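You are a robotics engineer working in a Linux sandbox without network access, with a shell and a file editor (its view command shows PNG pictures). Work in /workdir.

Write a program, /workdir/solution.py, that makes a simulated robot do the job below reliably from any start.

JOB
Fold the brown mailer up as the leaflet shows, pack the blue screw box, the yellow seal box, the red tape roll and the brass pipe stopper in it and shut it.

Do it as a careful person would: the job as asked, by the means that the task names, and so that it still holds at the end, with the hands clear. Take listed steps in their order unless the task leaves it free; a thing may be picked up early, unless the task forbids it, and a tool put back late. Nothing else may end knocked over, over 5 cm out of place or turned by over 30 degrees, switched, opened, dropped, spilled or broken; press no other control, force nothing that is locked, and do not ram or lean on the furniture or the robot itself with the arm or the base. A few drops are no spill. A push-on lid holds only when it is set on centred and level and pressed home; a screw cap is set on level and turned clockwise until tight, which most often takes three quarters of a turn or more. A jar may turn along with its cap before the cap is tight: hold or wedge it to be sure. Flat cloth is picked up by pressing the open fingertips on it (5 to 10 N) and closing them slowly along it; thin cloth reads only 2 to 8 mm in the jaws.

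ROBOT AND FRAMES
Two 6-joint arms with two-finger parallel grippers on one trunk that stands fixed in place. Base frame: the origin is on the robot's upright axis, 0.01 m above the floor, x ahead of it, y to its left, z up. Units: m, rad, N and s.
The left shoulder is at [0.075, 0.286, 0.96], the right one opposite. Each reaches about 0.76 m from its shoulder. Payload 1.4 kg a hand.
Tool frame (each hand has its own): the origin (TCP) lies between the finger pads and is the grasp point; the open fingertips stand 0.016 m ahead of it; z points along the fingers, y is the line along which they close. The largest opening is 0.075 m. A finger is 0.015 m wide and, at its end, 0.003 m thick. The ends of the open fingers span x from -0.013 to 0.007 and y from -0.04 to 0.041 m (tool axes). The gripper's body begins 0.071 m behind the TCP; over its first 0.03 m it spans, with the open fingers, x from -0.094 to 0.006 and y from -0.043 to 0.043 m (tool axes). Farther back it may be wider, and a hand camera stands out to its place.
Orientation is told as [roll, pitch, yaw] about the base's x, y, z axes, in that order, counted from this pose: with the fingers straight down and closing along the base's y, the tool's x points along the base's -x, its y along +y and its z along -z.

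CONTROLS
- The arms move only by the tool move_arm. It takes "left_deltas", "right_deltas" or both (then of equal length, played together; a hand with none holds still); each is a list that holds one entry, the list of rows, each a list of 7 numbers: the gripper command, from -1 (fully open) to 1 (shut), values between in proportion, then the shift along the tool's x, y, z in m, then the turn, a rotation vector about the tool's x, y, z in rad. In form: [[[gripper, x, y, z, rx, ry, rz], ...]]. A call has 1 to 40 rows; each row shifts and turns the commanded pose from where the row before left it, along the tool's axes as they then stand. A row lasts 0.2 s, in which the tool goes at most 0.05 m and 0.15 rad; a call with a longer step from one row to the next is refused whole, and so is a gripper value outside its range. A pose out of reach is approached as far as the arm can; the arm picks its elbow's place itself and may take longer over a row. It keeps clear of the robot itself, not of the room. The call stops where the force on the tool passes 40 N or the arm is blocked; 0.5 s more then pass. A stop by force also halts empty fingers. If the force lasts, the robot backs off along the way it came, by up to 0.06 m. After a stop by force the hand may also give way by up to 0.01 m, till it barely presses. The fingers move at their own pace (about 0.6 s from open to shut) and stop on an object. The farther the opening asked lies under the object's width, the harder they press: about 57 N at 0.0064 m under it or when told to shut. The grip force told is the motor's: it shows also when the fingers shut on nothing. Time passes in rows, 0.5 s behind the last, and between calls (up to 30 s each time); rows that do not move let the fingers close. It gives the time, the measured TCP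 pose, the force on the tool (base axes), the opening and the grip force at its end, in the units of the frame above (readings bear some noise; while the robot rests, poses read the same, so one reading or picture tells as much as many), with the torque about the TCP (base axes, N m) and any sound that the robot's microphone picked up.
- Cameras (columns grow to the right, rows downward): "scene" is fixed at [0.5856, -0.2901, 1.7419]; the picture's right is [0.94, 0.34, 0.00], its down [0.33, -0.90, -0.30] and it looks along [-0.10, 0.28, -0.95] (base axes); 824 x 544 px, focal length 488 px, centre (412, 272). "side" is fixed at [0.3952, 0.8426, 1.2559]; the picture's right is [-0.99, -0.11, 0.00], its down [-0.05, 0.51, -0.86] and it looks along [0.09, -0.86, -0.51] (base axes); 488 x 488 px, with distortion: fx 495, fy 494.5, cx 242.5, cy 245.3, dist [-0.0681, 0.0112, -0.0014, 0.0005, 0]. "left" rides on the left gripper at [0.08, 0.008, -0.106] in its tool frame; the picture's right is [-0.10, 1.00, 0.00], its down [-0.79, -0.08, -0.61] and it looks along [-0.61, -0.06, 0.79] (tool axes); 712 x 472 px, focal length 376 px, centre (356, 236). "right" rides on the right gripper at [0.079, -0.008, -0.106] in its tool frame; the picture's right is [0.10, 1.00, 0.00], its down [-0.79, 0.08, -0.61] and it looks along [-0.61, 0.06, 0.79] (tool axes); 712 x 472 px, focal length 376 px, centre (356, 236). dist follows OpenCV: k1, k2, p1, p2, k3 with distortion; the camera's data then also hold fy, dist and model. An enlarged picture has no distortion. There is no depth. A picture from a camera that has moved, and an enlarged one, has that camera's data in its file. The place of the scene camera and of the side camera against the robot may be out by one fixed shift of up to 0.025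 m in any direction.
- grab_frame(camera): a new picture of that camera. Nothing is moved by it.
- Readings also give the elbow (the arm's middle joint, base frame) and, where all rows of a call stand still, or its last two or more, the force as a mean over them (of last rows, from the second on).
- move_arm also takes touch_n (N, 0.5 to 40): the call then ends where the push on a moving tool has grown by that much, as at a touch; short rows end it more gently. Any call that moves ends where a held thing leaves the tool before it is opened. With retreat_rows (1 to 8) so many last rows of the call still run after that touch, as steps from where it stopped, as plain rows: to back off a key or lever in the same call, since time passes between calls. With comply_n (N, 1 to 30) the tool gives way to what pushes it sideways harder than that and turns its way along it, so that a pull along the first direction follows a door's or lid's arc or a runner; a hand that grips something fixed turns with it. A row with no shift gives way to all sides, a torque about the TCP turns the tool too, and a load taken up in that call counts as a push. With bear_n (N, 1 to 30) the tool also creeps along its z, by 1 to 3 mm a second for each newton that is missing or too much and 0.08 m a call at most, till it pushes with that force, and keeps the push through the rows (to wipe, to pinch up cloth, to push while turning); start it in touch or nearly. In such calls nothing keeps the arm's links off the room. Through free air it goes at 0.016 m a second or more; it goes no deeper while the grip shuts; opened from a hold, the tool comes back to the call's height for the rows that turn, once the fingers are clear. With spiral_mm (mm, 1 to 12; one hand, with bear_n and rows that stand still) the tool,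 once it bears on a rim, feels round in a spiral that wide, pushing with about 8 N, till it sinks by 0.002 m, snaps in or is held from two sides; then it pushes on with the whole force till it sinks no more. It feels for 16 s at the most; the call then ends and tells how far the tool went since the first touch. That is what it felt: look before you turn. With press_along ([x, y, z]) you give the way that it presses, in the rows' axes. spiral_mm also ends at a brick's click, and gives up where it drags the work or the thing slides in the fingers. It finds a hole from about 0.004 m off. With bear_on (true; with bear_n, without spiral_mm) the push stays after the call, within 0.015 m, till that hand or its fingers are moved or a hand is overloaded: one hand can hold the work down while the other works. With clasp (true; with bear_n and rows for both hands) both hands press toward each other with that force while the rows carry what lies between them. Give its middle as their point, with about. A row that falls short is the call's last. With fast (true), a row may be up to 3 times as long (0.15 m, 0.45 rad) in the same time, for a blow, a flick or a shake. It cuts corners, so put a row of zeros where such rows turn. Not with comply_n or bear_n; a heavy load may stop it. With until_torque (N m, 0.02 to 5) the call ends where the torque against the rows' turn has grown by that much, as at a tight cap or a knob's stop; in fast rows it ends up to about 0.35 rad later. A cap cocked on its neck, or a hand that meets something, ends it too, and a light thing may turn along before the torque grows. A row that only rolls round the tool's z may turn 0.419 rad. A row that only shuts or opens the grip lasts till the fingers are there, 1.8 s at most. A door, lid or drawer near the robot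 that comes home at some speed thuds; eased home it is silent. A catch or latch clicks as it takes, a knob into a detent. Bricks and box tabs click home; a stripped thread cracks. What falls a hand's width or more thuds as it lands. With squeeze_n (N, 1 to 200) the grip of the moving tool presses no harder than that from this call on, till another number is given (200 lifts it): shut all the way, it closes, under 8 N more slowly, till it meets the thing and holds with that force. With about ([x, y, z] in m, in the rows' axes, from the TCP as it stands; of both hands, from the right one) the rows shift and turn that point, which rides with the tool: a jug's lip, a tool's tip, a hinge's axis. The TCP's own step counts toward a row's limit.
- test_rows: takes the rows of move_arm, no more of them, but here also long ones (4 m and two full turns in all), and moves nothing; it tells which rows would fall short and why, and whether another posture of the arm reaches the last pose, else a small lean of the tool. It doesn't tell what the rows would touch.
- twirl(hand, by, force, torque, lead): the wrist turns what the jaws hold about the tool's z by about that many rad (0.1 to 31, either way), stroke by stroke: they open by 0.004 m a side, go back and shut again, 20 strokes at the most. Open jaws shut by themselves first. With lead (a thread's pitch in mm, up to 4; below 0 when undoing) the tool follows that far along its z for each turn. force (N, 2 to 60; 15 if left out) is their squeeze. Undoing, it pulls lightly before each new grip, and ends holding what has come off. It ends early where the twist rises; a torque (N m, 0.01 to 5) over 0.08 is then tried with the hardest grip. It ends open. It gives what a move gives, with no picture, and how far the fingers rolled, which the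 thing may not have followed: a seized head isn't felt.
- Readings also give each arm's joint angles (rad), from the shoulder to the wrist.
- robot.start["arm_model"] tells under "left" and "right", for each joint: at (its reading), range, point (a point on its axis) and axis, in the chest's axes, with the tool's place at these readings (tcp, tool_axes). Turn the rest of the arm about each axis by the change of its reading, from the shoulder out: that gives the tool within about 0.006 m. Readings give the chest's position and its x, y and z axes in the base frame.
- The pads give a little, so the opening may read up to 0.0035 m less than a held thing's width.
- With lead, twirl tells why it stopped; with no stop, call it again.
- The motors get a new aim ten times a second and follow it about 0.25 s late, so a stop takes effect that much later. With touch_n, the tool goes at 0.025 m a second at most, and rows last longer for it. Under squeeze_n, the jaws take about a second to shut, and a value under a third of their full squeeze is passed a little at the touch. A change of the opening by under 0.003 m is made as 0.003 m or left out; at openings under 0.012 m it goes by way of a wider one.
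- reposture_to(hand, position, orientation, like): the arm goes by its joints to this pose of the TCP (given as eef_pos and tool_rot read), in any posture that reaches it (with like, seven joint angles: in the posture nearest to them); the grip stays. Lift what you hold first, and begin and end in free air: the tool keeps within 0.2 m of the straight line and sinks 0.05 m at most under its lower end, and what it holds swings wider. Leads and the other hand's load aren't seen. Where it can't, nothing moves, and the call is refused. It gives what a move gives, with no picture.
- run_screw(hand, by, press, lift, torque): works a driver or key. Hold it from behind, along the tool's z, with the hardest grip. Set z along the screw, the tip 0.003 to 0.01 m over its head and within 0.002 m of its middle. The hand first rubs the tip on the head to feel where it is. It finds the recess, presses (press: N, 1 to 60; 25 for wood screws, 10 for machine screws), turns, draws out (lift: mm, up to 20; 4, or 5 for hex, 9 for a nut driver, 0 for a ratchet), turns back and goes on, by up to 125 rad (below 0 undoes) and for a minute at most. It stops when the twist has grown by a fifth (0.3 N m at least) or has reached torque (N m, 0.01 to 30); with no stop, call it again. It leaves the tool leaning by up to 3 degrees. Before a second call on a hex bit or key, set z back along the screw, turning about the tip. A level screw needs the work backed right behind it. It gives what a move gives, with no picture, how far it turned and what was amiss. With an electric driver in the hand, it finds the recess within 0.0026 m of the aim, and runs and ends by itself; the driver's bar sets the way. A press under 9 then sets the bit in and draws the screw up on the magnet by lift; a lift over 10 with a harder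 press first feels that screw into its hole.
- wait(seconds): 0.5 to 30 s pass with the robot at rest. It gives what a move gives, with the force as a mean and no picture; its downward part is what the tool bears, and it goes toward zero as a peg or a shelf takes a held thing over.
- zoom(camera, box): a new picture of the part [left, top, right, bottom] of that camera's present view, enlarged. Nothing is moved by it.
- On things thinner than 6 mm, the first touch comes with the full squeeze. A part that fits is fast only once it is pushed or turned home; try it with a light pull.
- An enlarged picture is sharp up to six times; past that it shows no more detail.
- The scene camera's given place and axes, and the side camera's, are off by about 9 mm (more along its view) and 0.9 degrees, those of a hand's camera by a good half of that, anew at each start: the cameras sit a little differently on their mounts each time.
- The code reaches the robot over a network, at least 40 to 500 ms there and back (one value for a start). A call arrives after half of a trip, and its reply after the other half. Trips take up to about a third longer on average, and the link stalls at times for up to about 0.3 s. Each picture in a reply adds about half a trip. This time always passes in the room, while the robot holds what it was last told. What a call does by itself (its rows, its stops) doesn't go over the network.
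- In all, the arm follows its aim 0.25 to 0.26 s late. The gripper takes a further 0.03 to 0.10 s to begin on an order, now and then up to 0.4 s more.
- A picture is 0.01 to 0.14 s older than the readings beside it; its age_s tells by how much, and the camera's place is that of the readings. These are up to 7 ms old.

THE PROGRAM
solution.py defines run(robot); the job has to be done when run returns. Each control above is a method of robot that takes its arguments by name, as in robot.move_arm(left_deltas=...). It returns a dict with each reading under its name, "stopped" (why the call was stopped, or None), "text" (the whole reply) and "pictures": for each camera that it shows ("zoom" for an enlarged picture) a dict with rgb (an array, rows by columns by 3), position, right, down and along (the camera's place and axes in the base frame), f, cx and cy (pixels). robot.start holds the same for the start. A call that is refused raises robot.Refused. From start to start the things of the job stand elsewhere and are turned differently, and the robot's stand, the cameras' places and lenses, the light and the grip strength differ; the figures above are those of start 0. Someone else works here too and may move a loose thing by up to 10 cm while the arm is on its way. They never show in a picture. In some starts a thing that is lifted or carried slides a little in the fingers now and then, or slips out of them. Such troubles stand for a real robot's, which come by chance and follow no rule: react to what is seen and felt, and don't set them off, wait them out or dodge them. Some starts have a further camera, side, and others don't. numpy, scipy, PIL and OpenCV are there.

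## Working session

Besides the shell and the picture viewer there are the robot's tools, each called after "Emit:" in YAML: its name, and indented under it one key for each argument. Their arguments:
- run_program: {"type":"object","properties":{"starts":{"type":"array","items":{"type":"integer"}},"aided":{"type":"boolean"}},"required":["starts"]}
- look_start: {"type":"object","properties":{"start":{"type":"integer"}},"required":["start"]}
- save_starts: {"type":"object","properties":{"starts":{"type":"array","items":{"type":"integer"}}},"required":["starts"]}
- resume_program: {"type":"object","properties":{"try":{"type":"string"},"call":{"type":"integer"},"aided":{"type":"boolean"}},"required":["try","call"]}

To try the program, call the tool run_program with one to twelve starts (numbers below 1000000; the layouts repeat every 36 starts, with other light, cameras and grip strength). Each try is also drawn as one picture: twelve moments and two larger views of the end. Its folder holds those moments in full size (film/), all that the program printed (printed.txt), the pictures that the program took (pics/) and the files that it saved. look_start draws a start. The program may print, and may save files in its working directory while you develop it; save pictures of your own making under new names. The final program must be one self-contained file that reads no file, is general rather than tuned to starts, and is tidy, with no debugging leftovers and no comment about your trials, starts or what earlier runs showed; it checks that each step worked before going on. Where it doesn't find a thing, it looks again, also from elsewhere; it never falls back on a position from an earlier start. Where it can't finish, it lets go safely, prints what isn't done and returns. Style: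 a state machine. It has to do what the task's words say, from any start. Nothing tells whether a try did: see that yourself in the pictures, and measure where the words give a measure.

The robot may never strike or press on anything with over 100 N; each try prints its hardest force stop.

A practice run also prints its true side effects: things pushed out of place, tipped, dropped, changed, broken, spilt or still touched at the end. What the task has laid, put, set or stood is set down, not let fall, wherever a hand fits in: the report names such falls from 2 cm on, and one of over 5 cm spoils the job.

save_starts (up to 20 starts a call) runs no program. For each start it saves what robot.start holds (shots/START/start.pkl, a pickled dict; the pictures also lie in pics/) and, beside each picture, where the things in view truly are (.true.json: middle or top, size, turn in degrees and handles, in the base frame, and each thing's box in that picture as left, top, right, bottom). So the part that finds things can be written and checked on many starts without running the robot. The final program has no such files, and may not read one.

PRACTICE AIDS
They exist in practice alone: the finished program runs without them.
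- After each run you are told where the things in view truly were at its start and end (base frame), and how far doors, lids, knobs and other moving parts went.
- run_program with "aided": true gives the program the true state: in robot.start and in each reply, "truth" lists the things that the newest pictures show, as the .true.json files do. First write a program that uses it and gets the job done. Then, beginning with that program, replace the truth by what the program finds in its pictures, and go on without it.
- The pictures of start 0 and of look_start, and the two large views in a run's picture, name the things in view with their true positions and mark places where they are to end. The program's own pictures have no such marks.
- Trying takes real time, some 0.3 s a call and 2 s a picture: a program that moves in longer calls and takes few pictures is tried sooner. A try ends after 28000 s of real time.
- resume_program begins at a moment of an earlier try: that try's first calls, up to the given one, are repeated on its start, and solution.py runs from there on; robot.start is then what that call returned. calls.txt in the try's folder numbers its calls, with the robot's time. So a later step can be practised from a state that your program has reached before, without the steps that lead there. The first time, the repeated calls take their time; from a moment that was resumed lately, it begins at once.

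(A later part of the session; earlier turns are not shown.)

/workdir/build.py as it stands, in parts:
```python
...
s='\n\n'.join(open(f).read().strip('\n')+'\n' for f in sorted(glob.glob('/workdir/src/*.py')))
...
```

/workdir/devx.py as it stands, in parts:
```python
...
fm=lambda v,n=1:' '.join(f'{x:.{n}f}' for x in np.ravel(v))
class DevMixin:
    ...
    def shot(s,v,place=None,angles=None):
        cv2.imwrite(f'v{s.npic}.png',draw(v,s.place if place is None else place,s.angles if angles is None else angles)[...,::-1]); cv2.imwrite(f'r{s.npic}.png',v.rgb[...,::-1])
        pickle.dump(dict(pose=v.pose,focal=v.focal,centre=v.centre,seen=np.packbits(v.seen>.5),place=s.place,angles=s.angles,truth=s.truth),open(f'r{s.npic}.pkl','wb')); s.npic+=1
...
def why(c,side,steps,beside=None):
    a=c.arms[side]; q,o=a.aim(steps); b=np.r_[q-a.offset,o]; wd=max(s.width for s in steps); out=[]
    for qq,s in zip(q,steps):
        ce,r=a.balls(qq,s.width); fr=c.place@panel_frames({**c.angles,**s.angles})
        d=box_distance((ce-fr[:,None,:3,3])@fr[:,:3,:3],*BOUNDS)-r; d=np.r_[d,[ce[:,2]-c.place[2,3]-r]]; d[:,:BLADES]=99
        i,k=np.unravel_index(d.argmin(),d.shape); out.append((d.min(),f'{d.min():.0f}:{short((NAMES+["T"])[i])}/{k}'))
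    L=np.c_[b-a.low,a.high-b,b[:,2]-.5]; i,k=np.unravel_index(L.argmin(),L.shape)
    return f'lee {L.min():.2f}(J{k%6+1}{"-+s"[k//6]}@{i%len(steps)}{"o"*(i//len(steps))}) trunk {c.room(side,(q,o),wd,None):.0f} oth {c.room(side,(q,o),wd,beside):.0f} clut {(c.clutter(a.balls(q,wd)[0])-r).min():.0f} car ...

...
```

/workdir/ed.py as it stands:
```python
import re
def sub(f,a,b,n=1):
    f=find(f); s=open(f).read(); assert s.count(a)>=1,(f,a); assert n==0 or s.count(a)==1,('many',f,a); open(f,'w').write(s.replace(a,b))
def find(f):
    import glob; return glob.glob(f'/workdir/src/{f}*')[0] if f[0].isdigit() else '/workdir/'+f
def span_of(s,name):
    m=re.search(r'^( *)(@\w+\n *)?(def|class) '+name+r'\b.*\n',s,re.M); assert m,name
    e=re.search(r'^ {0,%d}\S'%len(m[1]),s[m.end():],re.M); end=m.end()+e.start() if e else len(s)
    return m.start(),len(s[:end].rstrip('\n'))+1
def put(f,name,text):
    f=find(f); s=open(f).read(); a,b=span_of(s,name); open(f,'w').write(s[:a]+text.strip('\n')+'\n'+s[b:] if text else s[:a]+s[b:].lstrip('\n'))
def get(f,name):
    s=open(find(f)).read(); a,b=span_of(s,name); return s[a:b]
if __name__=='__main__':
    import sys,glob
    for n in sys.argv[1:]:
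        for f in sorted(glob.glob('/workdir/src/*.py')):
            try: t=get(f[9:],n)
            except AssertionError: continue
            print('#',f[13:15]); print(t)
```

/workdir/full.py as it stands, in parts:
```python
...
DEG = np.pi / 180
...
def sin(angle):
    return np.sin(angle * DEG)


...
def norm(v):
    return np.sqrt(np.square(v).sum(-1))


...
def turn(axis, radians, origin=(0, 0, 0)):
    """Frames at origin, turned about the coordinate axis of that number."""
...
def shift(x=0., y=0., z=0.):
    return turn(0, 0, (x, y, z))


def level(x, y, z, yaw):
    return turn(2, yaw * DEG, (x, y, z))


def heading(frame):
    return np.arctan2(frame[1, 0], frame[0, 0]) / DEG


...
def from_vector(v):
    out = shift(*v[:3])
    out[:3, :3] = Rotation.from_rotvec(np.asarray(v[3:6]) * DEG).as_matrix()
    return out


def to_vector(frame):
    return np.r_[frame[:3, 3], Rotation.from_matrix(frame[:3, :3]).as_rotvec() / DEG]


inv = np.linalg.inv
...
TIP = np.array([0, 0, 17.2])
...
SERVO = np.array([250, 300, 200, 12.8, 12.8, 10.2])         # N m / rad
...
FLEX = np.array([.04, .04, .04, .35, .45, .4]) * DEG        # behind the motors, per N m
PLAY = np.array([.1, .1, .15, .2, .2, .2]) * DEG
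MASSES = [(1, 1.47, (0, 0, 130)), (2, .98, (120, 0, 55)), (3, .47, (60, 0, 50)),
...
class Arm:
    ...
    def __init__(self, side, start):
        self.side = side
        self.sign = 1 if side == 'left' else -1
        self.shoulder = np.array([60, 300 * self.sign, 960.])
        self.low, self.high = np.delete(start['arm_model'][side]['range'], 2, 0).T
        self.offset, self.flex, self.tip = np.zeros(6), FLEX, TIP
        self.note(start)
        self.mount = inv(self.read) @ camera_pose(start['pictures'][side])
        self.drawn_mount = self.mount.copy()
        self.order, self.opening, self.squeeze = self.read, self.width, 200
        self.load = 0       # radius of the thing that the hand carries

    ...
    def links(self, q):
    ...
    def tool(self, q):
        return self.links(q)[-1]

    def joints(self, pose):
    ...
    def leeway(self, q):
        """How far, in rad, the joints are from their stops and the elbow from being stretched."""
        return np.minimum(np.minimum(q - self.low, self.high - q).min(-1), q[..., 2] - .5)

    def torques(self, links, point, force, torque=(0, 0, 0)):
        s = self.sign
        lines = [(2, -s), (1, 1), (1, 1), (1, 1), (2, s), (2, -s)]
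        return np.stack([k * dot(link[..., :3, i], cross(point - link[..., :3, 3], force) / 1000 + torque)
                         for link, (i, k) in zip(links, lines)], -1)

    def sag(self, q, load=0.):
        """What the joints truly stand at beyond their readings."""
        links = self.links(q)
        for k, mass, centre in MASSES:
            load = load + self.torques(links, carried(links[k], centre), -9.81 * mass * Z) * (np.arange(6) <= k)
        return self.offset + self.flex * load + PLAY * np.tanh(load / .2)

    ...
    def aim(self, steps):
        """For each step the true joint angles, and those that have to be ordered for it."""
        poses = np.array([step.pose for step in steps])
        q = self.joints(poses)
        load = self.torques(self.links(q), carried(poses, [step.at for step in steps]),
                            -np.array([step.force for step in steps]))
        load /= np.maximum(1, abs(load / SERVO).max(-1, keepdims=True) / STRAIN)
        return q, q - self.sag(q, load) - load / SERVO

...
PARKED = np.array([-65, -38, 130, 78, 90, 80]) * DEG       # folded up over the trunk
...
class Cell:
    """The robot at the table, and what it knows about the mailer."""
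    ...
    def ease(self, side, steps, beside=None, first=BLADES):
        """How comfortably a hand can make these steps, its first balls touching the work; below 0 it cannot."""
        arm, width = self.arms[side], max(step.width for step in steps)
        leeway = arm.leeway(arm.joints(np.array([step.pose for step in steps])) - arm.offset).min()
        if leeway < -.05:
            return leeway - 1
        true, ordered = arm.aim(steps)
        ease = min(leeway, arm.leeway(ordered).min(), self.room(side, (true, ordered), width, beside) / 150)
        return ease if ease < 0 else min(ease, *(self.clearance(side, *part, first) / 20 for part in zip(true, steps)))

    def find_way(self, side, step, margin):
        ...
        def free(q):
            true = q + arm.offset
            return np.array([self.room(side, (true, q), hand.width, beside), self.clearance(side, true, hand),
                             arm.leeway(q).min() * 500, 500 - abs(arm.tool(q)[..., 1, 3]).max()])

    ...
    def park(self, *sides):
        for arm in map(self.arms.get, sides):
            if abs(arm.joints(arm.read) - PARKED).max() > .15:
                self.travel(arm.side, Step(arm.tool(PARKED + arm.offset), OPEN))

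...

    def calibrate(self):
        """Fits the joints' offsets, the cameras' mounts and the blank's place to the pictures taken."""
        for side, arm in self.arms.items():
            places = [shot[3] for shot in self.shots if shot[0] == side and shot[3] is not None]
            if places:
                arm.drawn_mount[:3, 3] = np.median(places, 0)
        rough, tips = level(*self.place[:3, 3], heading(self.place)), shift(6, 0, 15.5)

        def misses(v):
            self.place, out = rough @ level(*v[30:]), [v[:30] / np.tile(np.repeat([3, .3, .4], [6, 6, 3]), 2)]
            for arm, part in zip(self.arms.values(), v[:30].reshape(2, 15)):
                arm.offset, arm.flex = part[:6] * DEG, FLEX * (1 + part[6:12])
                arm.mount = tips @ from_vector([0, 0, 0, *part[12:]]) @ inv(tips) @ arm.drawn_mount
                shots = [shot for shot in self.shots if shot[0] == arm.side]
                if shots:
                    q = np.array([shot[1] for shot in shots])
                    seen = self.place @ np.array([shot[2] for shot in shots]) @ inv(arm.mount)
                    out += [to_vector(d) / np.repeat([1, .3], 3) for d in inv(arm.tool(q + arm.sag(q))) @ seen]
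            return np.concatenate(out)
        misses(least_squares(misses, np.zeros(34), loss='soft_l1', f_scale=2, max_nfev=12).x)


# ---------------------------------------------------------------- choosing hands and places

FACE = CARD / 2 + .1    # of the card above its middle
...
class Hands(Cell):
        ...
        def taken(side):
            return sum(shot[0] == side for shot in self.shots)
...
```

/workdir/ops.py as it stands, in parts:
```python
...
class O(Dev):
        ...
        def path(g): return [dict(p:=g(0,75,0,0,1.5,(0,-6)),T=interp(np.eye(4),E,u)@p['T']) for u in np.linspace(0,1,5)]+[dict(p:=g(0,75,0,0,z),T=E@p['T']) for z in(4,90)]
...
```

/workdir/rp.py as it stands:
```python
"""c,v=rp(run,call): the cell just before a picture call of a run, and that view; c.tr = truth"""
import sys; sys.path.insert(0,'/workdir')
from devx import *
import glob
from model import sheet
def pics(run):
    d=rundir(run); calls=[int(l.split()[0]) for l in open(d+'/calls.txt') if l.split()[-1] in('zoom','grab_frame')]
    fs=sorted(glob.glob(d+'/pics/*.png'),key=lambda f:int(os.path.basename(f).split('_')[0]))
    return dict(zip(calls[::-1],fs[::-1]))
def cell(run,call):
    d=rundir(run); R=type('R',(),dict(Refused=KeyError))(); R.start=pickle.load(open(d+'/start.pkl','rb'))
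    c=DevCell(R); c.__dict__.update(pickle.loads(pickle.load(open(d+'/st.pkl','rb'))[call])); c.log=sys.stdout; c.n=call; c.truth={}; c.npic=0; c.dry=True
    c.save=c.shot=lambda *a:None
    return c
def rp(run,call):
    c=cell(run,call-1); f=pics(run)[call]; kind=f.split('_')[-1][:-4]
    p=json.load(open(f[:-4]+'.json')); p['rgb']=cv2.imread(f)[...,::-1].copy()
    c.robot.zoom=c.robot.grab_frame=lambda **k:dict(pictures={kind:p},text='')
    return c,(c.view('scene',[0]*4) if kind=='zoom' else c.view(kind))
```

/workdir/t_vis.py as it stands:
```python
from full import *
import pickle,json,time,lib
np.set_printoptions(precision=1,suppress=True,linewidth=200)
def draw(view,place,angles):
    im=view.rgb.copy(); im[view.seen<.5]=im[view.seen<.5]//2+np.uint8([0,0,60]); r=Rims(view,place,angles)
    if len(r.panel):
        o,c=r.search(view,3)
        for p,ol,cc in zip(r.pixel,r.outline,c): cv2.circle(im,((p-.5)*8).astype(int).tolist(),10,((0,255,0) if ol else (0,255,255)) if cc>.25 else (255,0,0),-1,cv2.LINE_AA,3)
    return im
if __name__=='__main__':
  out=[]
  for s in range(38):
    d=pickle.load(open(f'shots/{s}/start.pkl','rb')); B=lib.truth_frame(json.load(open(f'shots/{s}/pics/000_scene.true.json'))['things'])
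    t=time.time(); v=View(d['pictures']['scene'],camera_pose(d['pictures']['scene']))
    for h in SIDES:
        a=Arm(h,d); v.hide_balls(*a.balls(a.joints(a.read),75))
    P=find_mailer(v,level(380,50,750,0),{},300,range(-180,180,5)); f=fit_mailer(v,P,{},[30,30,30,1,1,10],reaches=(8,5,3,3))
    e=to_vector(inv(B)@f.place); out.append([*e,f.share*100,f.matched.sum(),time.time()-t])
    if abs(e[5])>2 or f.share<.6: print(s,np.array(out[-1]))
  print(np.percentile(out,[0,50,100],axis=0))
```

```bash
cd /workdir && cat src/60_hands.py
```

```text
# ---------------------------------------------------------------- choosing hands and places

FACE = CARD / 2 + .1    # of the card above its middle
HOVER = 60
OVERHANG = 50           # how far a corner of the base may stand out beyond what is known to be table
TIGHT, EASY = .06, .13  # of a hand's ease
DRAGGED = np.array([(195, 0, 0), (130, 0, 0), (55, 0, 0), (55, -90, 0), (40, 90, 0), (60, 175, 0)])     # spots on the blank
GAUGING = [(-40, 0, 130, 0, -10, 0), (0, 0, 70, 60, -10, 0), (0, 0, 60, -60, -10, 0), (0, 0, 70, 0, -35, 0),
           (-30, 0, 70, 0, -10, 35), (-30, 0, 70, 0, -10, -35), (-100, 60, 60, 0, 0, 0), (-100, -60, 60, 0, 0, 0)]


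@dataclass
class Jaws:
    """A hand that works across a crease: it closes in the x-z plane of a frame on the mailer."""
    cell: Cell
    side: str
    local: np.ndarray
    flip: int       # the camera is on this side along the crease
    pitch: float    # the fingers point this far along the crease
    trim: np.ndarray = field(default_factory=lambda: np.zeros(3))
    ease: float = 0
    partners: list = ()     # the other hand's bearings for what it does meanwhile

    @property
    def frame(self):
        return self.cell.place @ self.local @ shift(*self.trim)

    @property
    def arm(self):
        return self.cell.arms[self.side]

    def __call__(self, tilt, width, finger, x, z, force=(0, 0), grip=None, y=0):
        """The step with the tip of the inner (-1) or outer (1) finger, or their middle (0), at x and z.

        With no tilt the fingers point along -z; a positive tilt turns them toward x.
        """
        down = np.array([sin(tilt), 0, -cos(tilt)])
        pose = axes(np.array([x, y, z]) - 5 * abs(sin(self.pitch)) * down,
                    self.flip * (Y * cos(self.pitch) - down * sin(self.pitch)),
                    down * cos(self.pitch) + Y * sin(self.pitch))
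        at = self.arm.tip + Y * self.flip * finger * width / 2
        return Step(self.frame @ pose @ shift(*-at), width if grip is None else grip,
                    self.frame[:3, :3] @ [force[0], 0, force[1]], at)

    def on_flap(self, angle, radius, push=0, grip=0, y=0):
        """The step with the fingers on both faces of the flap, this far from its crease."""
        return self(angle - 90, CARD, 0, radius * cos(angle), radius * sin(angle), (0, -push), grip, y)

    def sweeping(self, name, angle, share=1., out=0, grip=None, radius=38, lean=0):
        """The step with one fingertip pushing the flap's back and the other one closing in behind its parent."""
        push = share * moment(name, angle, self.cell.angles.get(name, 0)) / radius
        force = push * np.array([-np.interp(angle, (120, 160), (1, 0)) * sin(angle), max(0, cos(angle))])
        z = radius * sin(angle) + FACE - 4 * max(0, cos(angle)) + 3 * force[1]      # the parent gives way
        return self(-90 - lean, max(6, z + np.interp(angle, (80, 100, 120), (20, 10, 1.5))) / cos(lean), -1,
                    radius * cos(angle) + FACE + out, z, force, grip).folding({name: max(0, angle)})

    def palming(self, width, point, push, tilt=0):
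        """The step with the edge of the palm pressing down, and a little inward, on a point."""
        step = self(tilt, width, 0, 0, 0, (-push / 5, -push))
        return replace(step.moved(shift(*apply(self.frame, point) - apply(step.pose, PALM))), at=PALM)

    def palm(self):
        return apply(inv(self.frame) @ self.arm.pose(), PALM)

    def move(self, steps, **options):
        self.cell.move({self.side: steps}, **options)

    def tip(self, finger=0):
        return apply(inv(self.frame) @ self.arm.pose(), self.arm.tip + Y * self.flip * finger * self.arm.width / 2)

    def lag(self, step):
        """The shift by which the fingertips have stayed behind a step."""
        return shift(*apply(step.pose, TIP) - apply(self.arm.pose(), TIP))

    def tilt(self):
        x, _, z = (inv(self.frame) @ self.arm.pose())[:3, 1] * self.flip
        return np.arctan2(z, x) / DEG

    def force(self):
        return -self.arm.force @ self.frame[:3, :3]

    def expect(self, thickness=CARD, slack=4):
        """Makes sure that the fingers hold something of this thickness."""
        if not max(.9, thickness - slack) < self.arm.width < thickness + slack:
            raise Setback(f'the {self.side} hand does not hold what it should')

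    def land(self, tilt, width, finger, x, z=FACE, y=0):
        """Sets the fingertips down on the work and corrects its height by what they find."""
        self.move([self(tilt, width, finger, x, z + 6, y=y)])
        for _ in range(3):
            goal = self(tilt, width, finger, x, z - 1, (0, -7), y=y)
            self.move([self(tilt, width, finger, x, z, y=y), goal], pace=4)
            above = self.tip()[2] - apply(inv(self.frame) @ goal.pose, self.arm.tip)[2]
            self.trim[2] += np.clip(above - 1, -6, 6)
            if self.force()[2] < -5:
                return
        raise Setback('the fingertips find nothing to stand on')


def first_leg(start, goal, gap):
    """Where a thing is first drawn to on a way to its goal that leaves it a gap, or None if there is no such way."""
    need = min(0, gap(start)) - 8
    for x, y in ((0, 0), (-30, 0), (0, 30), (0, -30), (-45, 35)):
        middle = shift(x, y) @ between(start, goal, .5)
        if all(gap(between(middle, end, part)) >= need for part, end in product((0, .25, .5, .75), (start, goal))):
            return middle if x or y else goal
    return None


def free_places(start, wish, gap, count, spacing=.25, turns=(0,), fits=lambda place: True):
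    """So many places about the wished one, the nearest first, to which a thing can be drawn with its gap above 0."""
    offsets = np.array(list(product(range(-260, 201, 10), range(-320, 321, 16), turns)))
    need, given = min(0, gap(start)) - 1, [np.full(3, np.inf)]
    for x, y, yaw in offsets[np.argsort(norm(offsets * (1, 1, 4)), kind='stable')]:
        place, away = shift(x, y) @ wish @ turn(2, yaw * DEG), np.array([x, y, 4 * yaw])
        if (norm(given - away).min() > 9 + spacing * norm(away) and fits(place) and gap(place) >= need
                and first_leg(start, place, gap) is not None):
            given.append(away)
            yield place
            if len(given) > count:
                return


def grips(name):
    """Where along its crease a flap can be taken: the front wall has a notch in its middle."""
    return [crease(name, along=along) for along in ((-30, 30, -55, 55) if name == 'front wall' else (0,))]


class Hands(Cell):
    """Chooses the hands for a piece of work, and brings the mailer to where they reach it."""

    station = None      # x, y and heading about which the present work is best reached

    def options(self, frames, steps, sides=SIDES, pitches=range(-40, 41, 10), flips=(1, -1), beside=None, first=BLADES):
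        """The hands and their bearings, beginning with those that make the steps most comfortably."""
        rated = []
        for side, local, flip, pitch in product(sides, frames, flips, pitches):
            jaws = Jaws(self, side, local, flip, pitch)
            jaws.ease = self.ease(side, steps(jaws), beside, first)
            rated.append(jaws)
        return sorted(rated, key=lambda jaws: abs(jaws.pitch - np.mean(pitches)) / 600 * (jaws.ease > EASY)
                      - min(jaws.ease, .2) - jaws.ease / 100 - (jaws.ease > EASY))

    def within_reach(self, plan):
        """The hand that plan chooses; before that, the mailer is moved if the hand would be cramped."""
        jaws = plan()
        for _ in range(2):
            if jaws.ease >= TIGHT or not self.bring(lambda: plan().ease, max(0, jaws.ease) + .02, jaws.ease < 0):
                break
            jaws = plan()
        if jaws.ease < 0:
            raise Setback('the hands do not reach the work')
        return jaws

    def choose(self, frames, steps, partner=None, **choices):
        """The best hand for these steps; partner gives, for a hand and its steps, the other one's bearings beside it."""
        def plan():
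            options = self.options(frames, steps, **choices)
            options = [jaws for rank, jaws in enumerate(options)
                       if sum(better.side == jaws.side for better in options[:rank]) < 3]
            for jaws in options:
                if partner and jaws.ease >= 0:
                    jaws.partners = partner(jaws.side, steps(jaws))
                    jaws.ease = min(hand.ease for hand in [jaws, *jaws.partners])
                if jaws.ease > EASY:
                    return jaws
            return max(options, key=lambda jaws: jaws.ease)
        jaws = self.within_reach(plan)
        self.park(other(jaws.side))
        return jaws

    def pressing(self, jaws):
        return [jaws(0, 60, 0, 0, 85), jaws(0, 60, 0, 0, FACE, (0, -22))]

    def presser(self, side, steps):
        """The best bearing of a hand to press the blank to the table while the one on this side makes its steps."""
        far = -np.sign(apply(inv(self.place), steps[-1].pose[:3, 3])[0])
        spots = [level(far * x, 5, 0, yaw) for x, yaw in product((45, 90, 125), range(0, 180, 45))]
        return self.options(spots, self.pressing, [other(side)], range(-40, 41, 20), beside=self.sweep(side, steps))[:1]

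    def press(self, jaws):
        self.travel(jaws.side, self.pressing(jaws)[0])
        jaws.land(0, 60, 0, 0)
        jaws.move(self.pressing(jaws)[1:])

    def take(self, jaws, steps, thickness=CARD, squeeze=200):
        """Goes to the first of the steps, makes the others, and sees that the fingers then hold a wall."""
        self.travel(jaws.side, steps[0])
        jaws.move(steps[1:], squeeze=squeeze)
        jaws.expect(thickness)

    def withdraw(self, side):
        """Eases a hand that presses on something, and lifts it off."""
        arm = self.arms[side]
        pose = arm.pose()
        inward = unit((arm.shoulder - pose[:3, 3]) * [1, 1, 0])
        ways = [[Step(shift(*way * far) @ pose, arm.width) for far in (2, 40, 80)]
                for way in (Z, -pose[:3, 2], Z + .4 * inward, Z + .4 * X)]
        self.move({side: max(ways, key=lambda steps: min(.05, self.ease(side, steps[1:], self.sweep(other(side)))))},
                  pace=20)

    def release(self, side, width):
        """Eases a hand that holds something, opens it and lifts it off."""
        arm = self.arms[side]
        self.move({side: [Step(arm.pose(), opening) for opening in [arm.opening] * 3 + [width] * 2]})
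        self.withdraw(side)

    def along(self, step, name, angles):
        """The step moved along with a panel as the folds go on to these angles."""
        angles = {**step.angles, **angles}
        before, after = (self.place @ panel_frames({**self.angles, **folds})[NAMES.index(name)]
                         for folds in (step.angles, angles))
        return step.moved(after @ inv(before)).folding(angles)

    def survey(self, count):
        """Finds the flat blank, and calibrates the arms and the cameras on so many pictures of it by each hand."""
        def from_above():
            self.park(*SIDES)
            self.place = find_mailer(self.view('scene'), self.place, {}, 300, range(-180, 180, 5))
            fit = self.match(self.overhead(apply(self.place, (0, 60, 0)), 280), doubt=(30, 30, 30, 1, 1, 10))
            if fit.share < .6:
                raise Setback('the blank is not to be seen')
            return fit.place

        def taken(side):
            return sum(shot[0] == side for shot in self.shots)
        self.shots = []
        seen = from_above()
        self.place = level(*seen[:3, 3], heading(seen))
        for side, arm in self.arms.items():
            for x, y, z, yaw, pitch, roll in GAUGING:
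                away = (self.place[:3, 3] - arm.shoulder) * [1, 1, 0]
                step = Step(level(*self.place[:3, 3], heading(axes(X, away, Z)))
                            @ turn(1, pitch * DEG, (x + np.clip(norm(away), 320, 455) - norm(away), y, z))
                            @ turn(0, roll * DEG) @ turn(2, yaw * DEG) @ turn(1, np.pi), OPEN)
                steps = [step.moved(shift(far, arm.sign * far / 2, far / 4)) for far in range(0, 161, 20)]    # off the trunk
                steps = [step for step in steps if self.ease(side, [step]) > .1]
                if steps and taken(side) < count:
                    self.gauge(side, steps[0])
            self.park(side)
        place, self.height = self.place, self.place[2, 3]
        moved = norm(to_vector(inv(seen) @ from_above())[[0, 1, 5]])
        self.p('survey', [taken(side) for side in SIDES], fm(moved), fm(to_vector(place)[[0,1,2,5]],0), *[fm(np.std([to_vector(inv(a.tool(s[1]+a.sag(s[1])))@place@s[2]@inv(a.mount)) for s in self.shots if s[0]==a.side]+[np.zeros(6)],0)[:3],1)+' |' for a in self.arms.values()])
        if moved > 4 or min(map(taken, SIDES)) < count / 2:
            raise Setback('the blank was moved, or the hands saw too little of it')
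        self.place, self.scene_error = place, place @ inv(seen) @ self.scene_error

    def map_table(self):
        """Finds the tray and the leaflet; the table is known to be there between them and the blank."""
        self.search(TRAY)
        points = [apply(self.place, EDGE_POINT), *(thing.outline() for thing in self.things.values())]
        leaflet = find_leaflet(self.view('scene'), self.place)
        if leaflet is not None:
            self.leaflet, self.lean = fence(leaflet), unit(leaflet.mean(0) - self.place[:3, 3]) / 2
            points.append(leaflet)
        self.table = fence(np.concatenate(points))

    def feel_tips(self, side):
        """Learns by touching the base how far the fingertips stand out."""
        jaws = self.choose([level(0, 0, 0, yaw) for yaw in (0, 90)], lambda jaws: [jaws(0, 30, 0, 0, z) for z in (0, 60)],
                           sides=[side], pitches=range(-30, 31, 15))
        self.travel(side, jaws(0, 30, 0, 0, 40))
        jaws.land(0, 30, 0, 0)
        jaws.arm.tip, jaws.trim = jaws.arm.tip + jaws.trim, np.zeros(3)
        jaws.move([jaws(0, 30, 0, 0, z) for z in (5, HOVER)], pace=20)

    def rims(self):
        """Points all over the mailer as it is folded now, in its own frame."""
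        return carried(panel_frames(self.angles)[EDGE_PANEL[::4]], EDGE_POINT[::4])

    def bring(self, rate=lambda: 1, least=0, keen=True):
        """Moves the mailer to the free place nearest to its station that rates well; tells whether there is one."""
        def gap(place):
            points = apply(place, rims)
            return min(self.clutter(points).min() - margin, box_distance(points - 20 * Z, *TRUNK[0]).min() - 15,
                       OVERHANG - outside(self.table, points[EDGE_PANEL[::4] == 0]).max())

        def rated(place):
            """The mailer will end up a little beside its goal, and that has to do as well."""
            rating = np.inf
            for x, y in ((0, 0), (6, 6), (-6, -6), (6, -6), (-6, 6)):
                self.place = shift(x, y) @ place
                rating = min(rating, rate() + TIGHT * bool(x)) if rating > best[0] else rating
            return rating, place
        rims, start, best = self.rims(), self.place, (least, None)
        wish = level(*self.station[:2], self.height, self.station[2])
        for spacing, count, margin in ((.2, 80, 17), (.06, 500, 5))[:1 + keen]:
            for place in free_places(start, wish, gap, count, spacing, range(-42, 43, 6)):
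                best = max(best, rated(place), key=lambda pair: pair[0])
                if best[0] > EASY:
                    break
            if best[0] >= TIGHT:
                break
        self.place, goal = start, best[1]
        self.p('bring', fm(to_vector(start)[[0,1,5]],0), '->', goal is not None and fm(to_vector(goal)[[0,1,5]],0), fm(best[0],2))
        for _ in range(5):
            if goal is None or norm(to_vector(inv(goal) @ self.place)[[0, 1, 5]] / (9, 9, 3)) < 1:
                break
            leg = first_leg(self.place, goal, gap)
            (self.tow if self.angles.get('front wall', 0) > 70 else self.slide)(goal if leg is None else leg)
            self.locate()
        return goal is not None

    def haul(self, paths, squeeze=200):
        """Takes hands through their steps, and on by as much as friction has held the soft arms back."""
        def onward(side, step):
            return [step.moved(shift(*lags[side], (self.arms[side].force + step.force)[2] / STIFFNESS))]
        ends = {side: apply(path[-1].pose, TIP) for side, path in paths.items()}
        for _ in range(3):
            self.move(paths, pace=10, squeeze=squeeze)
            lags = {side: (end - apply(self.arms[side].pose(), TIP))[:2] for side, end in ends.items()}
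            paths = {side: onward(side, path[-1]) for side, path in paths.items()}
            self.p(' lag', *[fm([*l,self.arms[s].force[2]],0)+' |' for s,l in lags.items()])
            if max(map(norm, lags.values())) < 3 or min(self.ease(*path) for path in paths.items()) < .01:
                break

    def slide(self, goal):
        """Drags the blank over the table with a fingertip of each hand, as far toward the goal as they reach."""
        def dragging(jaws):
            first = jaws(0, 10, 0, 0, FACE)
            places = [between(self.place, goal, part) for part in np.linspace(0, 1, 5)]
            track = [apply(place, jaws.local[:3, 3]) for place in places]
            return [first.back(70, 10)] + [
                replace(first.moved(shift(*point - track[0])), force=5 * unit(point - last) - 14 * Z, place=place)
                for last, point, place in zip(track[:1] + track, track, places)]
        frames = panel_frames(self.angles)
        spots = [spot for spot in np.r_[DRAGGED, DRAGGED * [-1, 1, 1]]
                 if frames[panel_at(spot)][2, 2] > .999 and outside(self.table, apply(goal, spot)) < OVERHANG / 2]
        for share in (1, .6, .6, .6):
            goal = between(self.place, goal, share)
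            able = [[jaws for spot in spots
                     for jaws in self.options([axes(spot, cross(apply(inv(self.place), arm.shoulder) - spot, Z), Z)],
                                              dragging, [side], range(-45, 16, 15), [1])[:1] if jaws.ease > TIGHT]
                    for side, arm in self.arms.items()]
            pairs = [(min(norm(left.local[:2, 3] - right.local[:2, 3]) / 1000, left.ease,
                          self.ease('right', dragging(right), self.sweep('left', dragging(left)))), left, right)
                     for left, right in product(*able)]
            ease, *hands = max(pairs, key=lambda pair: pair[0], default=[0])
            if ease > .1:
                break
        else:
            raise Setback('the hands cannot drag the blank')
        self.p('slide', share, fm(ease,2), *[(jaws.local[:2, 3], jaws.pitch) for jaws in hands])
        self.park('right')
        for jaws in hands:
            self.travel(jaws.side, dragging(jaws)[0])
            jaws.land(0, 10, 0, 0)
        self.haul({jaws.side: dragging(jaws)[1:] for jaws in hands})
        self.place = goal
        for side in SIDES:
            self.withdraw(side)

    def towing(self, frames, start, goal, grip, mailer):
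        """The best hand, and its steps, to draw a thing from start to goal by a wall: angle, height and opening."""
        def steps(jaws):
            over, beside, held = (jaws.on_flap(angle, radius + more, 0, width)
                                  for more, width in ((55, opening), (0, opening), (0, 0)))
            return [replace(step.moved(place @ inv(start)), place=place if mailer else None) for step, place in
                    zip([over, beside, *[held] * 6, beside, over], [start, start, *places, goal, goal])]
        angle, radius, opening = grip
        places = [between(start, goal, part) for part in np.linspace(0, 1, 6)]
        jaws = self.options(frames, steps)[0]
        return jaws, steps(jaws)

    def draw(self, jaws, path, squeeze=200):
        self.park(other(jaws.side))
        self.take(jaws, path[:2] + path[2:3] * 4, squeeze=squeeze)
        self.haul({jaws.side: path[3:-2]}, squeeze)
        jaws.move([Step(jaws.arm.pose(), path[-1].width)] * 2 + path[-1:], squeeze=squeeze)

    def tow(self, goal):
        """Draws the mailer by its standing front wall, as far toward the goal as one hand reaches."""
        for share in (1, .6, .6):
            goal = between(self.place, goal, share)
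            jaws, path = self.towing(grips('front wall'), self.place, goal, (self.angles['front wall'], 40, 44), True)
            if jaws.ease > .02:
                self.p('tow', share, jaws.side, jaws.pitch, fm(jaws.ease,2))
                self.draw(jaws, path)
                self.place = goal
                return
        raise Setback('no hand can draw the mailer')
```

```bash
cd /workdir && python3 - <<'E'
from ed import *
sub('20',"        self.offset, self.flex, self.tip = np.zeros(6), FLEX, TIP\n","        self.offset, self.flex, self.tip = np.zeros(6), FLEX, TIP\n        self.drift = np.zeros(3)        # by which the tool stands beside where the joints put it\n")
sub('20',"PLAY = np","HOME = np.array([0, 14, 92, 74, 90, 0]) * DEG               # here the tool's place reads about true\nPLAY = np")
put('20','pose','''
    def drifted(self, pose, q, sign):
        """The joint angles for a pose with the drift added or taken off; less of it is left as the elbow stretches."""
        share = np.minimum(1, 47 * np.sin(q[..., 2:3] / 2 - .12) / max(norm(self.drift), 1))
        return self.joints(turn(0, np.zeros(q.shape[:-1]), sign * share * self.drift) @ pose)

    def undrifted(self, pose):
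        return self.drifted(pose, self.drifted(pose, self.joints(pose), -1), -1)

    def true_angles(self, q, load=0.):
        return self.drifted(self.tool(q + self.sag(q, load)), q, 1)

    def pose(self, loaded=True):
        """The tool's true pose by the last readings."""
        q = self.joints(self.read)
        load = self.torques(self.links(q), self.read[:3, 3], self.force, self.torque)
        return self.tool(self.true_angles(q, load * loaded))
''')
sub('20',"return q, q - self.sag(q, load) - load / SERVO","return q, self.undrifted(poses) - self.sag(q, load) - load / SERVO")
sub('50',"arm.leeway(arm.joints(np.array([step.pose for step in steps])) - arm.offset)","arm.leeway(arm.undrifted(np.array([step.pose for step in steps])) - arm.offset)")
sub('50',"true = q + arm.offset","true = arm.true_angles(q)")
sub('50',"arm.tool(PARKED + arm.offset)","arm.tool(arm.true_angles(PARKED))")
put('50','calibrate','''
    def calibrate(self):
        """Fits the errors of the arms, the cameras' mounts and the blank's place to the pictures taken."""
        for side, arm in self.arms.items():
            places = [shot[3] for shot in self.shots if shot[0] == side and shot[3] is not None]
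            if places:
                arm.drawn_mount[:3, 3] = np.median(places, 0)
        rough, tips = level(*self.place[:3, 3], heading(self.place)), shift(6, 0, 15.5)
        likely = np.repeat([.3, .6, 3, .3, .4, 3], [1, 2, 3, 6, 3, 3])

        def misses(v):
            self.place, out = rough @ level(*v[36:]), [v[:36]]
            for arm, part in zip(self.arms.values(), v[:36].reshape(2, 18) * likely):
                arm.offset, arm.flex = part[:6] * DEG, FLEX * (1 + part[6:12])
                arm.mount = tips @ from_vector([0, 0, 0, *part[12:15]]) @ inv(tips) @ arm.drawn_mount
                arm.drift = (arm.tool(HOME) - arm.tool(HOME + arm.sag(HOME)))[:3, 3] + part[15:]
                shots = [shot for shot in self.shots if shot[0] == arm.side]
                if shots:
                    true = arm.tool(arm.true_angles(np.array([shot[1] for shot in shots])))
                    seen = self.place @ np.array([shot[2] for shot in shots]) @ inv(arm.mount)
                    out += [to_vector(d) / np.repeat([1, .3], 3) for d in inv(true) @ seen]
            return np.concatenate(out)
        misses(least_squares(misses, np.zeros(40), loss='soft_l1', f_scale=2, max_nfev=12).x)
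''')
sub('60',"a.tool(s[1]+a.sag(s[1]))","a.tool(a.true_angles(s[1]))")
sub('devx.py',"b=np.r_[q-a.offset,o]","b=np.r_[a.undrifted(np.array([s.pose for s in steps]))-a.offset,o]")
E
sed -n 1,30p plan36.py; cat build.py; cat fr; sed -n 1,60p devx.py
```

```text
"""offline feasibility of the whole job: plan36.py "starts" [first state] [last state] [v]"""
import sys; sys.path.insert(0,'/workdir')
from dry import *
import t_room,io,traceback
from multiprocessing import Pool
ROOMS=pickle.load(open('/workdir/rooms.pkl','rb'))
def one(n):
    t=time.time(); c=t_room.cell(n,DevCell); c.setup(); f=Fake(); f.start=c.robot.start; c.robot=f; c.dry=True
    T=t_room.truth(n); tray,c.leaflet,pts=ROOMS[n]; c.things={TRAY:tray}; c.lean=unit(pts.mean(0)-c.place[:3,3])/2; c.table=fence(np.r_[apply(c.place,EDGE_POINT),tray.outline(),pts])
    for k in GOODS: c.things[k]=Lying(level(*np.array(T[k]['centre'][:2])*1000,c.height+2.6,T[k]['yaw']),np.array(KINDS[k].size,float),KINDS[k].rounding)
    r=np.random.default_rng(n+int(os.environ.get('SEED',0)))
    for a in c.arms.values(): a.offset=r.normal(0,1.8,6).clip(-4,4)*DEG
    first=sys.argv[2] if len(sys.argv)>2 else 'centre_blank'; last=sys.argv[3] if len(sys.argv)>3 else ''
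    if first!='centre_blank':
        try: c.__dict__.update(pickle.load(open(f'/tmp/dry/{n}_{first}.pkl','rb')))
        except FileNotFoundError: return f'{n}: no state'
    f.attach(c); c.log=io.StringIO(); c.survey=lambda k:None; state=getattr(c,first); res='ok'
    try:
        while state:
            pickle.dump({k:v for k,v in c.__dict__.items() if k not in('robot','log','survey')},open(f'/tmp/dry/{n}_{state.__name__}.pkl','wb'))
            if state.__name__==last: break
            c.p('==',state.__name__); state=state()
    except Setback as e: res=f'FAIL {state.__name__}/{[x.name for x in traceback.extract_tb(e.__traceback__)][2:]}: {e}'
    L=c.log.getvalue(); open(f'/tmp/dry/{n}.log','w').write(L)
    if 'v' in sys.argv: print(L)
    out=[]
    for l in L.split('\n'):
        w=l.split()
        if l.startswith('=='): st=''.join(x[0] for x in w[1].split('_'))
        if l.startswith('bring') and w[1:4]!=w[5:8]: out.append(st+':'+','.join(w[5:8]))
import glob,sys,re
s='\n\n'.join(open(f).read().strip('\n')+'\n' for f in sorted(glob.glob('/workdir/src/*.py')))
open('/workdir/full.py','w').write(s)
if 'final' in sys.argv:
    s=re.sub(r'^ *(self\.p\(|self\.see\(|view\.score).*\n','',s,flags=re.M)
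    compile(s,'solution.py','exec'); open('/workdir/solution.py','w').write(s)
#!/bin/sh
cat > /workdir/solution.py <<F
import sys; sys.path.insert(0,'/workdir')
from devx import *
def run(robot):
    c=make(robot); ${2:-pass}
    go(c,'find_blank',${1:-3})
F
cd /workdir; python3 build.py
import sys,os,copy,pickle,json
sys.path.insert(0,'/workdir')
import full
from full import *
import lib
from t_vis import draw
def short(n): return {'tuck':'tf','left wing':'llw','right wing':'rlw'}.get(n) or ''.join(w[0] for w in n.split())
fm=lambda v,n=1:' '.join(f'{x:.{n}f}' for x in np.ravel(v))
class DevMixin:
    def setup(s,call=0,st=None):
        s.log=open('log.txt','w'); s.n=call; s.st=st or {}; s.npic=0; s.truth={}; s.dry=False; s.verbose=0
    def p(s,*a): print(*a,file=s.log,flush=True)
    def save(s):
        s.st[s.n]=pickle.dumps({k:v for k,v in s.__dict__.items() if k not in('robot','log','st','n','npic','lastview','truth','heard','dry')}); pickle.dump(s.st,open('st.pkl','wb'))
    def call(s,name,**a):
        if name!='move_arm': s.save()
        r=super().call(name,**a); s.n+=1; s.t=r.get('t')
        if name in('zoom','grab_frame'): s.truth={t['name'].replace('brown mailer ',''):t for t in r.get('truth',[])}
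        for k,v in r.items():
            if name not in('zoom','grab_frame') and not k.startswith(('left','right','chest','truth','pictures','text','stopped','arm_model','stops')) and k!='t': s.p(f'  c{s.n}',k,v)
        if r.get('stopped'): s.p(f'  c{s.n} STOP',r['stopped'][:110])
        for l in r['text'].split('\n'):
            if any(w in l.lower() for w in ('out of reach',)): s.p(f'  c{s.n} !!',l[:170])
        s.save(); return r
    def view(s,camera,box=None):
        s.lastview=v=super().view(camera,box); return v
    def shot(s,v,place=None,angles=None):
        cv2.imwrite(f'v{s.npic}.png',draw(v,s.place if place is None else place,s.angles if angles is None else angles)[...,::-1]); cv2.imwrite(f'r{s.npic}.png',v.rgb[...,::-1])
        pickle.dump(dict(pose=v.pose,focal=v.focal,centre=v.centre,seen=np.packbits(v.seen>.5),place=s.place,angles=s.angles,truth=s.truth),open(f'r{s.npic}.pkl','wb')); s.npic+=1
    def true_angles(s): return ' '.join(f"{''.join(w[0] for w in k.split())}{t['now']:.0f}" for k,t in sorted(s.truth.items()) if abs(t.get('now',0))>1.5 and (abs(t.get('now',0)-90)>1.6 or 'lid' in k or 'tuck' in k))
    def match(s,view,free=None,**k):
        f=super().match(view,free,**k); s.shot(view,f.place,f.angles)
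        s.p(f'V{s.npic-1} c{s.n} {f.share:.2f}/{f.matched.sum():.0f} d',fm(to_vector(inv(s.place)@f.place)[[0,1,2,5]],0),*[f'{short(n)}={f.angles.get(n,0):.0f}/{f.matched[NAMES.index(n)]:.0f}' for n in free or()],'|',s.true_angles()); return f
    def see(s,note='',P=(0,0,30),r=150,cam='scene'):
        if cam=='side':
            c=s.robot.start['pictures']['side']; uv,z=lib.project(c,apply(s.place,P)); k=r*c['f']/z; uv=np.clip(uv,k,c['rgb'].shape[1::-1]-k*np.ones(2)); v=s.view('side',[*uv-k,*uv+k]); v.seen[:]=1
        else: v=s.overhead(apply(s.place,P),r) if cam=='scene' else s.view(cam)
        if cam=='scene' and 'front wall' not in s.truth:
            t=s.truth; s.overhead(apply(s.place,(0,0,30)),45); s.truth={**t,**s.truth}
        s.shot(v); s.p(f'S{s.npic-1} c{s.n}',note,s.true_angles(),s.true_place())
    def true_place(s):
        t=s.truth.get('brown mailer')
        return '@'+fm(apply(inv(s.place),np.array(t['centre'])*1000),0)+f" y{t['yaw']-heading(s.place):.0f} t{t['tilt']}"+s.true_goods() if t else ''
    def true_goods(s):
        t=s.truth['brown mailer']; F=inv(level(*np.array(t['centre'])*1000,t['yaw']))
        return ''.join(f" {n.split()[0]}:{fm(p,0)}/{(s.truth[n]['yaw']-t['yaw']+45)%90-45:.0f}/{s.truth[n]['tilt']:.0f}" for n in GOODS if n in s.truth and abs(p:=apply(F,np.array(s.truth[n]['centre'])*1000)).max()<95)
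    def watch(s,side,P,eye):
        a=s.arms[side]; P,eye=apply(s.place,P),apply(s.place,eye)
        st=max((Step(axes(eye,X,P-eye)@turn(2,r*DEG)@turn(0,-12*DEG)@inv(a.mount),OPEN) for r in range(0,360,15)),key=lambda t:s.ease(side,[t]))
        s.p('watch',fm(s.ease(side,[st]),2)); s.travel(side,st)
    def choose(s,*a,**k):
        j=super().choose(*a,**k); s.p('choose',j.side,j.flip,j.pitch,fm(j.local[:3,3],0),f'ease {j.ease:.2f}',*[f'| {k.flip} {k.pitch} {fm(k.local[:2,3],0)}' for k in j.partners]); return j
    def choose_pair(s,*a,**k):
        j0=super().choose_pair(*a,**k); s.p('pair',*[f'{j.side} {j.flip} {j.pitch} {fm(j.local[:2,3],0)} e{j.ease:.2f} |' for j in (j0,j0.holder)]); return j0
    def send(s,orders,pace,*a):
        s.save(); super().send(orders,pace,*a)
        for h in orders:
            e=to_vector(inv(s.arms[h].order)@s.arms[h].read)
            if pace>40 and (norm(e[:3])>4 or norm(e[3:])>1.2): s.p(f'  c{s.n} travel err',fm(e))
    def move(s,paths,**k):
```

```bash
cd /workdir && python3 build.py && python3 - <<'E'
from ed import *
sub('plan36.py',"a.offset=r.normal(0,1.8,6).clip(-4,4)*DEG","a.offset=(r.normal(0,1,6).clip(-2.4,2.4)*[.2,.2,.2,2.5,1.2,2.2]+[0,-.8,.2,0,.5,0])*DEG; a.drift=(a.tool(HOME)-a.tool(HOME+a.sag(HOME)))[:3,3]")
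sub('devx.py',"import lib\n","import lib\nArm.drift=np.zeros(3)\n")
E
cat dry.py; cat > /tmp/cj.py <<'E'
import sys; sys.path.insert(0,'/workdir')
from rp import *
import time
data=pickle.load(open('calall.pkl','rb')); E=[]
for k,D in data.items():
    c=Cell.__new__(Cell); c.arms=D['arms']; c.shots=D['shots']; c.place=D['place']; old=D['true']-D['place'][:3,3]
    res=lambda:np.array([to_vector(inv(c.arms[s[0]].tool(c.arms[s[0]].true_angles(s[1])))@c.place@s[2]@inv(c.arms[s[0]].mount)) for s in c.shots])
    r0=res(); t=time.time(); c.calibrate(); r=res(); e=D['true']-c.place[:3,3]; E.append(np.r_[old,e,norm(r0[:,:3]).mean(),norm(r[:,:3]).mean()])
    if 'v' in sys.argv or '107' in k: print(k,fm(old,0),'>',fm(e,0),'|',fm([norm(r0[:,:3]).max(),norm(r[:,:3]).max()]),'|',*[fm(a.drift,0)+' |' for a in c.arms.values()],f'{time.time()-t:.1f}s')
    if '35' in k:
        for s,x in zip(c.shots,r):
            if s[0]=='left': print('   ',fm(s[1]/DEG,0),'|',fm(x))
print(fm(np.mean(E,0)),'|',fm(np.std(E,0)))
E
OMP_NUM_THREADS=1 python3 /tmp/cj.py
```

```text
"""offline run of solution.py with a perfect arm and no vision"""
import sys,os; sys.path.insert(0,'/workdir'); os.makedirs('/tmp/dry',exist_ok=True); os.chdir('/tmp/dry')
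from devx import *
def rec(c,v,free=None):
    for n in free or (): c.angles.setdefault(n,28)
    return True
class Fake:
    dry=True
    class Refused(Exception): pass
    def attach(s,c):
        s.c=c; s.T={h:a.order.copy() for h,a in c.arms.items()}; s.w={h:a.width for h,a in c.arms.items()}; s.t=0
        c.log=sys.stdout; c.verbose='v' in sys.argv
        Jaws.land=lambda j,t,w,f,x,z=FACE,y=0:j.move([j(t,w,f,x,z,y=y)]); Jaws.expect=lambda *a:None; DevCell.save=lambda s:None; DevCell.see=lambda *a,**k:None
        DevCell.recognise=rec; DevCell.view=lambda *a:None; DevCell.search=lambda c,n:c.park(*SIDES) or True; full.find_thing=lambda v,k,f:next(t for n,t in c.things.items() if KINDS[n] is k); DevCell.seat_lid=lambda c:c.press_lid() and None; DevCell.seat_lid.__name__='seat_lid'
        def mv(c,paths,**k):
            DevMixin.move(c,paths,**k)
            for h,p in paths.items(): c.arms[h].read=c.arms[h].tool(c.arms[h].aim([replace(p[-1],force=np.zeros(3))])[1][0])
        DevCell.move=mv
    def wait(s,**k): return s.move_arm()
    def move_arm(s,**k):
        r=dict(text='',stopped=None); s.c.heard+='click click'
        for h in SIDES:
            for row in k.get(h+'_deltas',[[]])[0]:
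                assert norm(np.array(row[1:4]))<=.05 and norm(np.array(row[4:]))<=.15,row
                s.T[h]=s.T[h]@from_vector(np.array(row[1:])/np.repeat([.001,DEG],3)); s.w[h]=max(2.3,(1-row[0])*37.5)
            r.update({h+'_eef_pos':s.T[h][:3,3]/1000,h+'_tool_rot':Rotation.from_matrix(s.T[h][:3,:3]*[-1,1,-1]).as_euler('xyz'),h+'_ft_force':[0,0,6.],h+'_wrist_torque':[0,0,0.],h+'_width':s.w[h]/1000,h+'_grasp_force':0})
        return r
import time
if __name__=='__main__': import solution; t=time.time(); f=Fake(); solution.run(f); print('dry ok',f.c.n,round(time.time()-t))
107_start25 6 -6 1 > 1 0 -1 | 2.1 2.0 | 6 -4 3 | -2 -1 3 | 1.9s
107_start26 4 3 1 > -1 0 -1 | 2.6 2.4 | 1 -0 4 | 6 6 1 | 1.5s
107_start27 7 -9 -0 > 5 -7 -0 | 2.0 2.5 | 6 6 3 | -11 4 4 | 1.9s
107_start29 5 -4 -2 > 1 -1 -2 | 2.3 2.3 | 9 6 0 | -5 3 3 | 1.8s
107_start31 14 -2 -2 > 8 -0 -1 | 1.6 1.3 | 6 -4 1 | 5 3 1 | 1.8s
107_start32 -7 -2 -2 > 1 0 -3 | 3.6 3.5 | -8 -2 3 | -7 -3 0 | 1.6s
107_start34 9 5 -2 > -0 -0 -0 | 2.1 2.3 | 6 4 1 | 12 1 -2 | 1.6s
107_start35 22 -4 -4 > 20 -4 -3 | 21.1 15.8 | 10 11 5 | -4 1 11 | 2.2s
    34 7 119 38 91 -1 | -0.3 -1.9 0.9 -0.2 -0.0 0.7
    27 17 122 24 90 52 | 0.7 0.1 0.8 0.4 -0.5 0.8
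    41 19 123 22 92 -54 | -1.2 1.7 1.5 0.1 0.5 0.5
    34 5 144 -10 91 -1 | -0.2 -0.7 3.2 -0.4 -0.1 1.2
    44 25 115 31 127 10 | 0.1 0.2 -0.4 -0.4 0.9 0.7
    17 25 118 33 54 -23 | -1.7 0.8 1.8 0.1 -0.9 1.2
    21 13 131 30 91 -14 | -0.4 -1.8 1.3 0.2 -0.1 0.4
    34 19 120 35 91 -1 | -0.9 -1.1 0.9 0.2 -0.1 0.9
    34 33 104 53 91 -2 | -0.9 0.4 -0.2 0.6 0.0 0.4
    34 53 67 69 91 -2 | 4.1 -1.0 -1.2 0.4 -0.2 0.5
    34 43 82 54 91 -1 | 0.4 0.7 -0.4 0.2 -0.1 0.4
    34 34 96 39 91 -1 | 0.2 0.1 0.0 -0.1 0.0 0.7
    34 22 115 17 91 -1 | -0.3 0.7 0.2 -0.5 -0.1 0.8
    34 14 133 -8 91 -1 | -0.2 0.2 2.2 -0.5 -0.1 1.2
    34 37 92 25 91 -2 | -0.2 4.4 -0.6 -0.6 -0.0 0.7
    34 51 66 51 91 -2 | 3.7 0.9 -2.7 -0.0 0.0 0.8
    34 65 40 73 91 -2 | 12.6 -7.6 -4.8 0.3 -0.1 1.4
    34 57 40 77 91 -2 | 13.1 -7.5 -4.5 0.1 0.1 1.4
    34 37 75 47 91 -1 | 2.2 1.6 -0.8 -0.4 0.2 0.9
    34 15 107 37 91 -2 | 1.0 -1.3 0.7 -0.4 0.0 0.8
    34 28 88 57 90 -2 | 1.0 -0.7 -0.2 -0.2 -0.2 0.5
    34 44 68 77 91 -2 | 3.2 0.1 -0.3 0.4 0.0 0.3
107_start57 10 -14 -0 > 7 -8 -0 | 1.6 1.5 | 11 5 1 | -8 4 3 | 1.8s
4.7 -1.5 -0.8 2.3 -0.4 -1.1 1.1 1.2 | 7.0 7.4 1.4 3.8 2.5 0.7 0.4 0.4
```

```bash
cd /workdir && sed -i "s/f_scale=2, max_nfev=12/f_scale=2, x_scale=10, max_nfev=40/" src/50_cell.py && python3 build.py && OMP_NUM_THREADS=1 python3 /tmp/cj.py
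```

```text
107_start25 6 -6 1 > 1 0 -1 | 2.1 2.0 | 6 -4 3 | -2 -1 3 | 1.9s
107_start26 4 3 1 > -1 0 -1 | 2.6 2.4 | 1 -0 4 | 6 6 1 | 1.4s
107_start27 7 -9 -0 > 0 0 -1 | 2.0 2.4 | 11 -0 1 | -6 -0 2 | 1.8s
107_start29 5 -4 -2 > 1 -1 -2 | 2.3 2.3 | 9 6 0 | -5 3 3 | 2.0s
107_start31 14 -2 -2 > 1 1 0 | 1.6 1.4 | 13 -5 -1 | 11 3 -2 | 2.3s
107_start32 -7 -2 -2 > 1 0 -3 | 3.6 3.5 | -8 -2 3 | -7 -3 0 | 1.7s
107_start34 9 5 -2 > -0 -0 -0 | 2.1 2.3 | 6 4 1 | 12 1 -2 | 1.8s
107_start35 22 -4 -4 > 1 -1 -1 | 21.1 4.7 | 25 5 -4 | 9 3 -1 | 2.9s
    34 7 119 38 91 -1 | -0.9 -0.9 0.4 -0.1 0.0 -0.1
    27 17 122 24 90 52 | -0.2 -0.2 -0.5 0.3 -0.2 0.1
    41 19 123 22 92 -54 | 1.1 0.4 0.4 0.1 0.2 -0.2
    34 5 144 -10 91 -1 | 0.1 -0.6 0.7 0.2 -0.1 0.2
    44 25 115 31 127 10 | 0.3 0.9 0.5 -0.3 0.3 -0.2
    17 25 118 33 54 -23 | -0.9 -0.1 -0.3 0.2 -0.3 0.3
    21 13 131 30 91 -14 | -0.6 -0.1 -0.2 0.1 -0.1 -0.3
    34 19 120 35 91 -1 | 0.0 0.1 -0.0 0.1 -0.0 0.2
    34 33 104 53 91 -2 | 0.1 1.6 -0.4 0.2 0.1 -0.3
    34 53 67 69 91 -2 | 0.5 1.4 -0.6 -0.0 -0.1 -0.2
    34 43 82 54 91 -1 | 0.4 -0.1 0.1 -0.1 -0.1 -0.3
    34 34 96 39 91 -1 | 0.5 -0.8 0.0 -0.1 0.0 -0.0
    34 22 115 17 91 -1 | 0.3 -0.2 -0.7 -0.2 -0.1 0.0
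    34 14 133 -8 91 -1 | 0.2 -0.7 0.1 0.2 -0.0 0.3
    34 37 92 25 91 -2 | 0.2 1.8 -0.4 -0.3 0.0 -0.0
    34 51 66 51 91 -2 | -0.1 1.8 -0.6 -0.0 0.0 0.0
    34 65 40 73 91 -2 | 1.2 -4.5 -0.5 0.1 -0.1 0.7
    34 57 40 77 91 -2 | 0.9 -4.6 0.7 0.0 0.1 0.7
    34 37 75 47 91 -1 | -0.1 0.2 0.9 -0.1 0.2 0.2
    34 15 107 37 91 -2 | 0.2 -1.8 0.8 -0.2 0.1 0.0
    34 28 88 57 90 -2 | -0.2 -1.2 0.2 -0.3 -0.1 -0.2
    34 44 68 77 91 -2 | -1.4 2.7 -0.0 -0.0 0.1 -0.4
107_start57 10 -14 -0 > 2 0 -0 | 1.6 1.6 | 15 -4 -0 | -4 -3 2 | 1.7s
4.7 -1.5 -0.8 0.6 -0.0 -1.0 1.1 1.1 | 7.0 7.4 1.4 0.9 0.6 0.6 0.4 0.2
```

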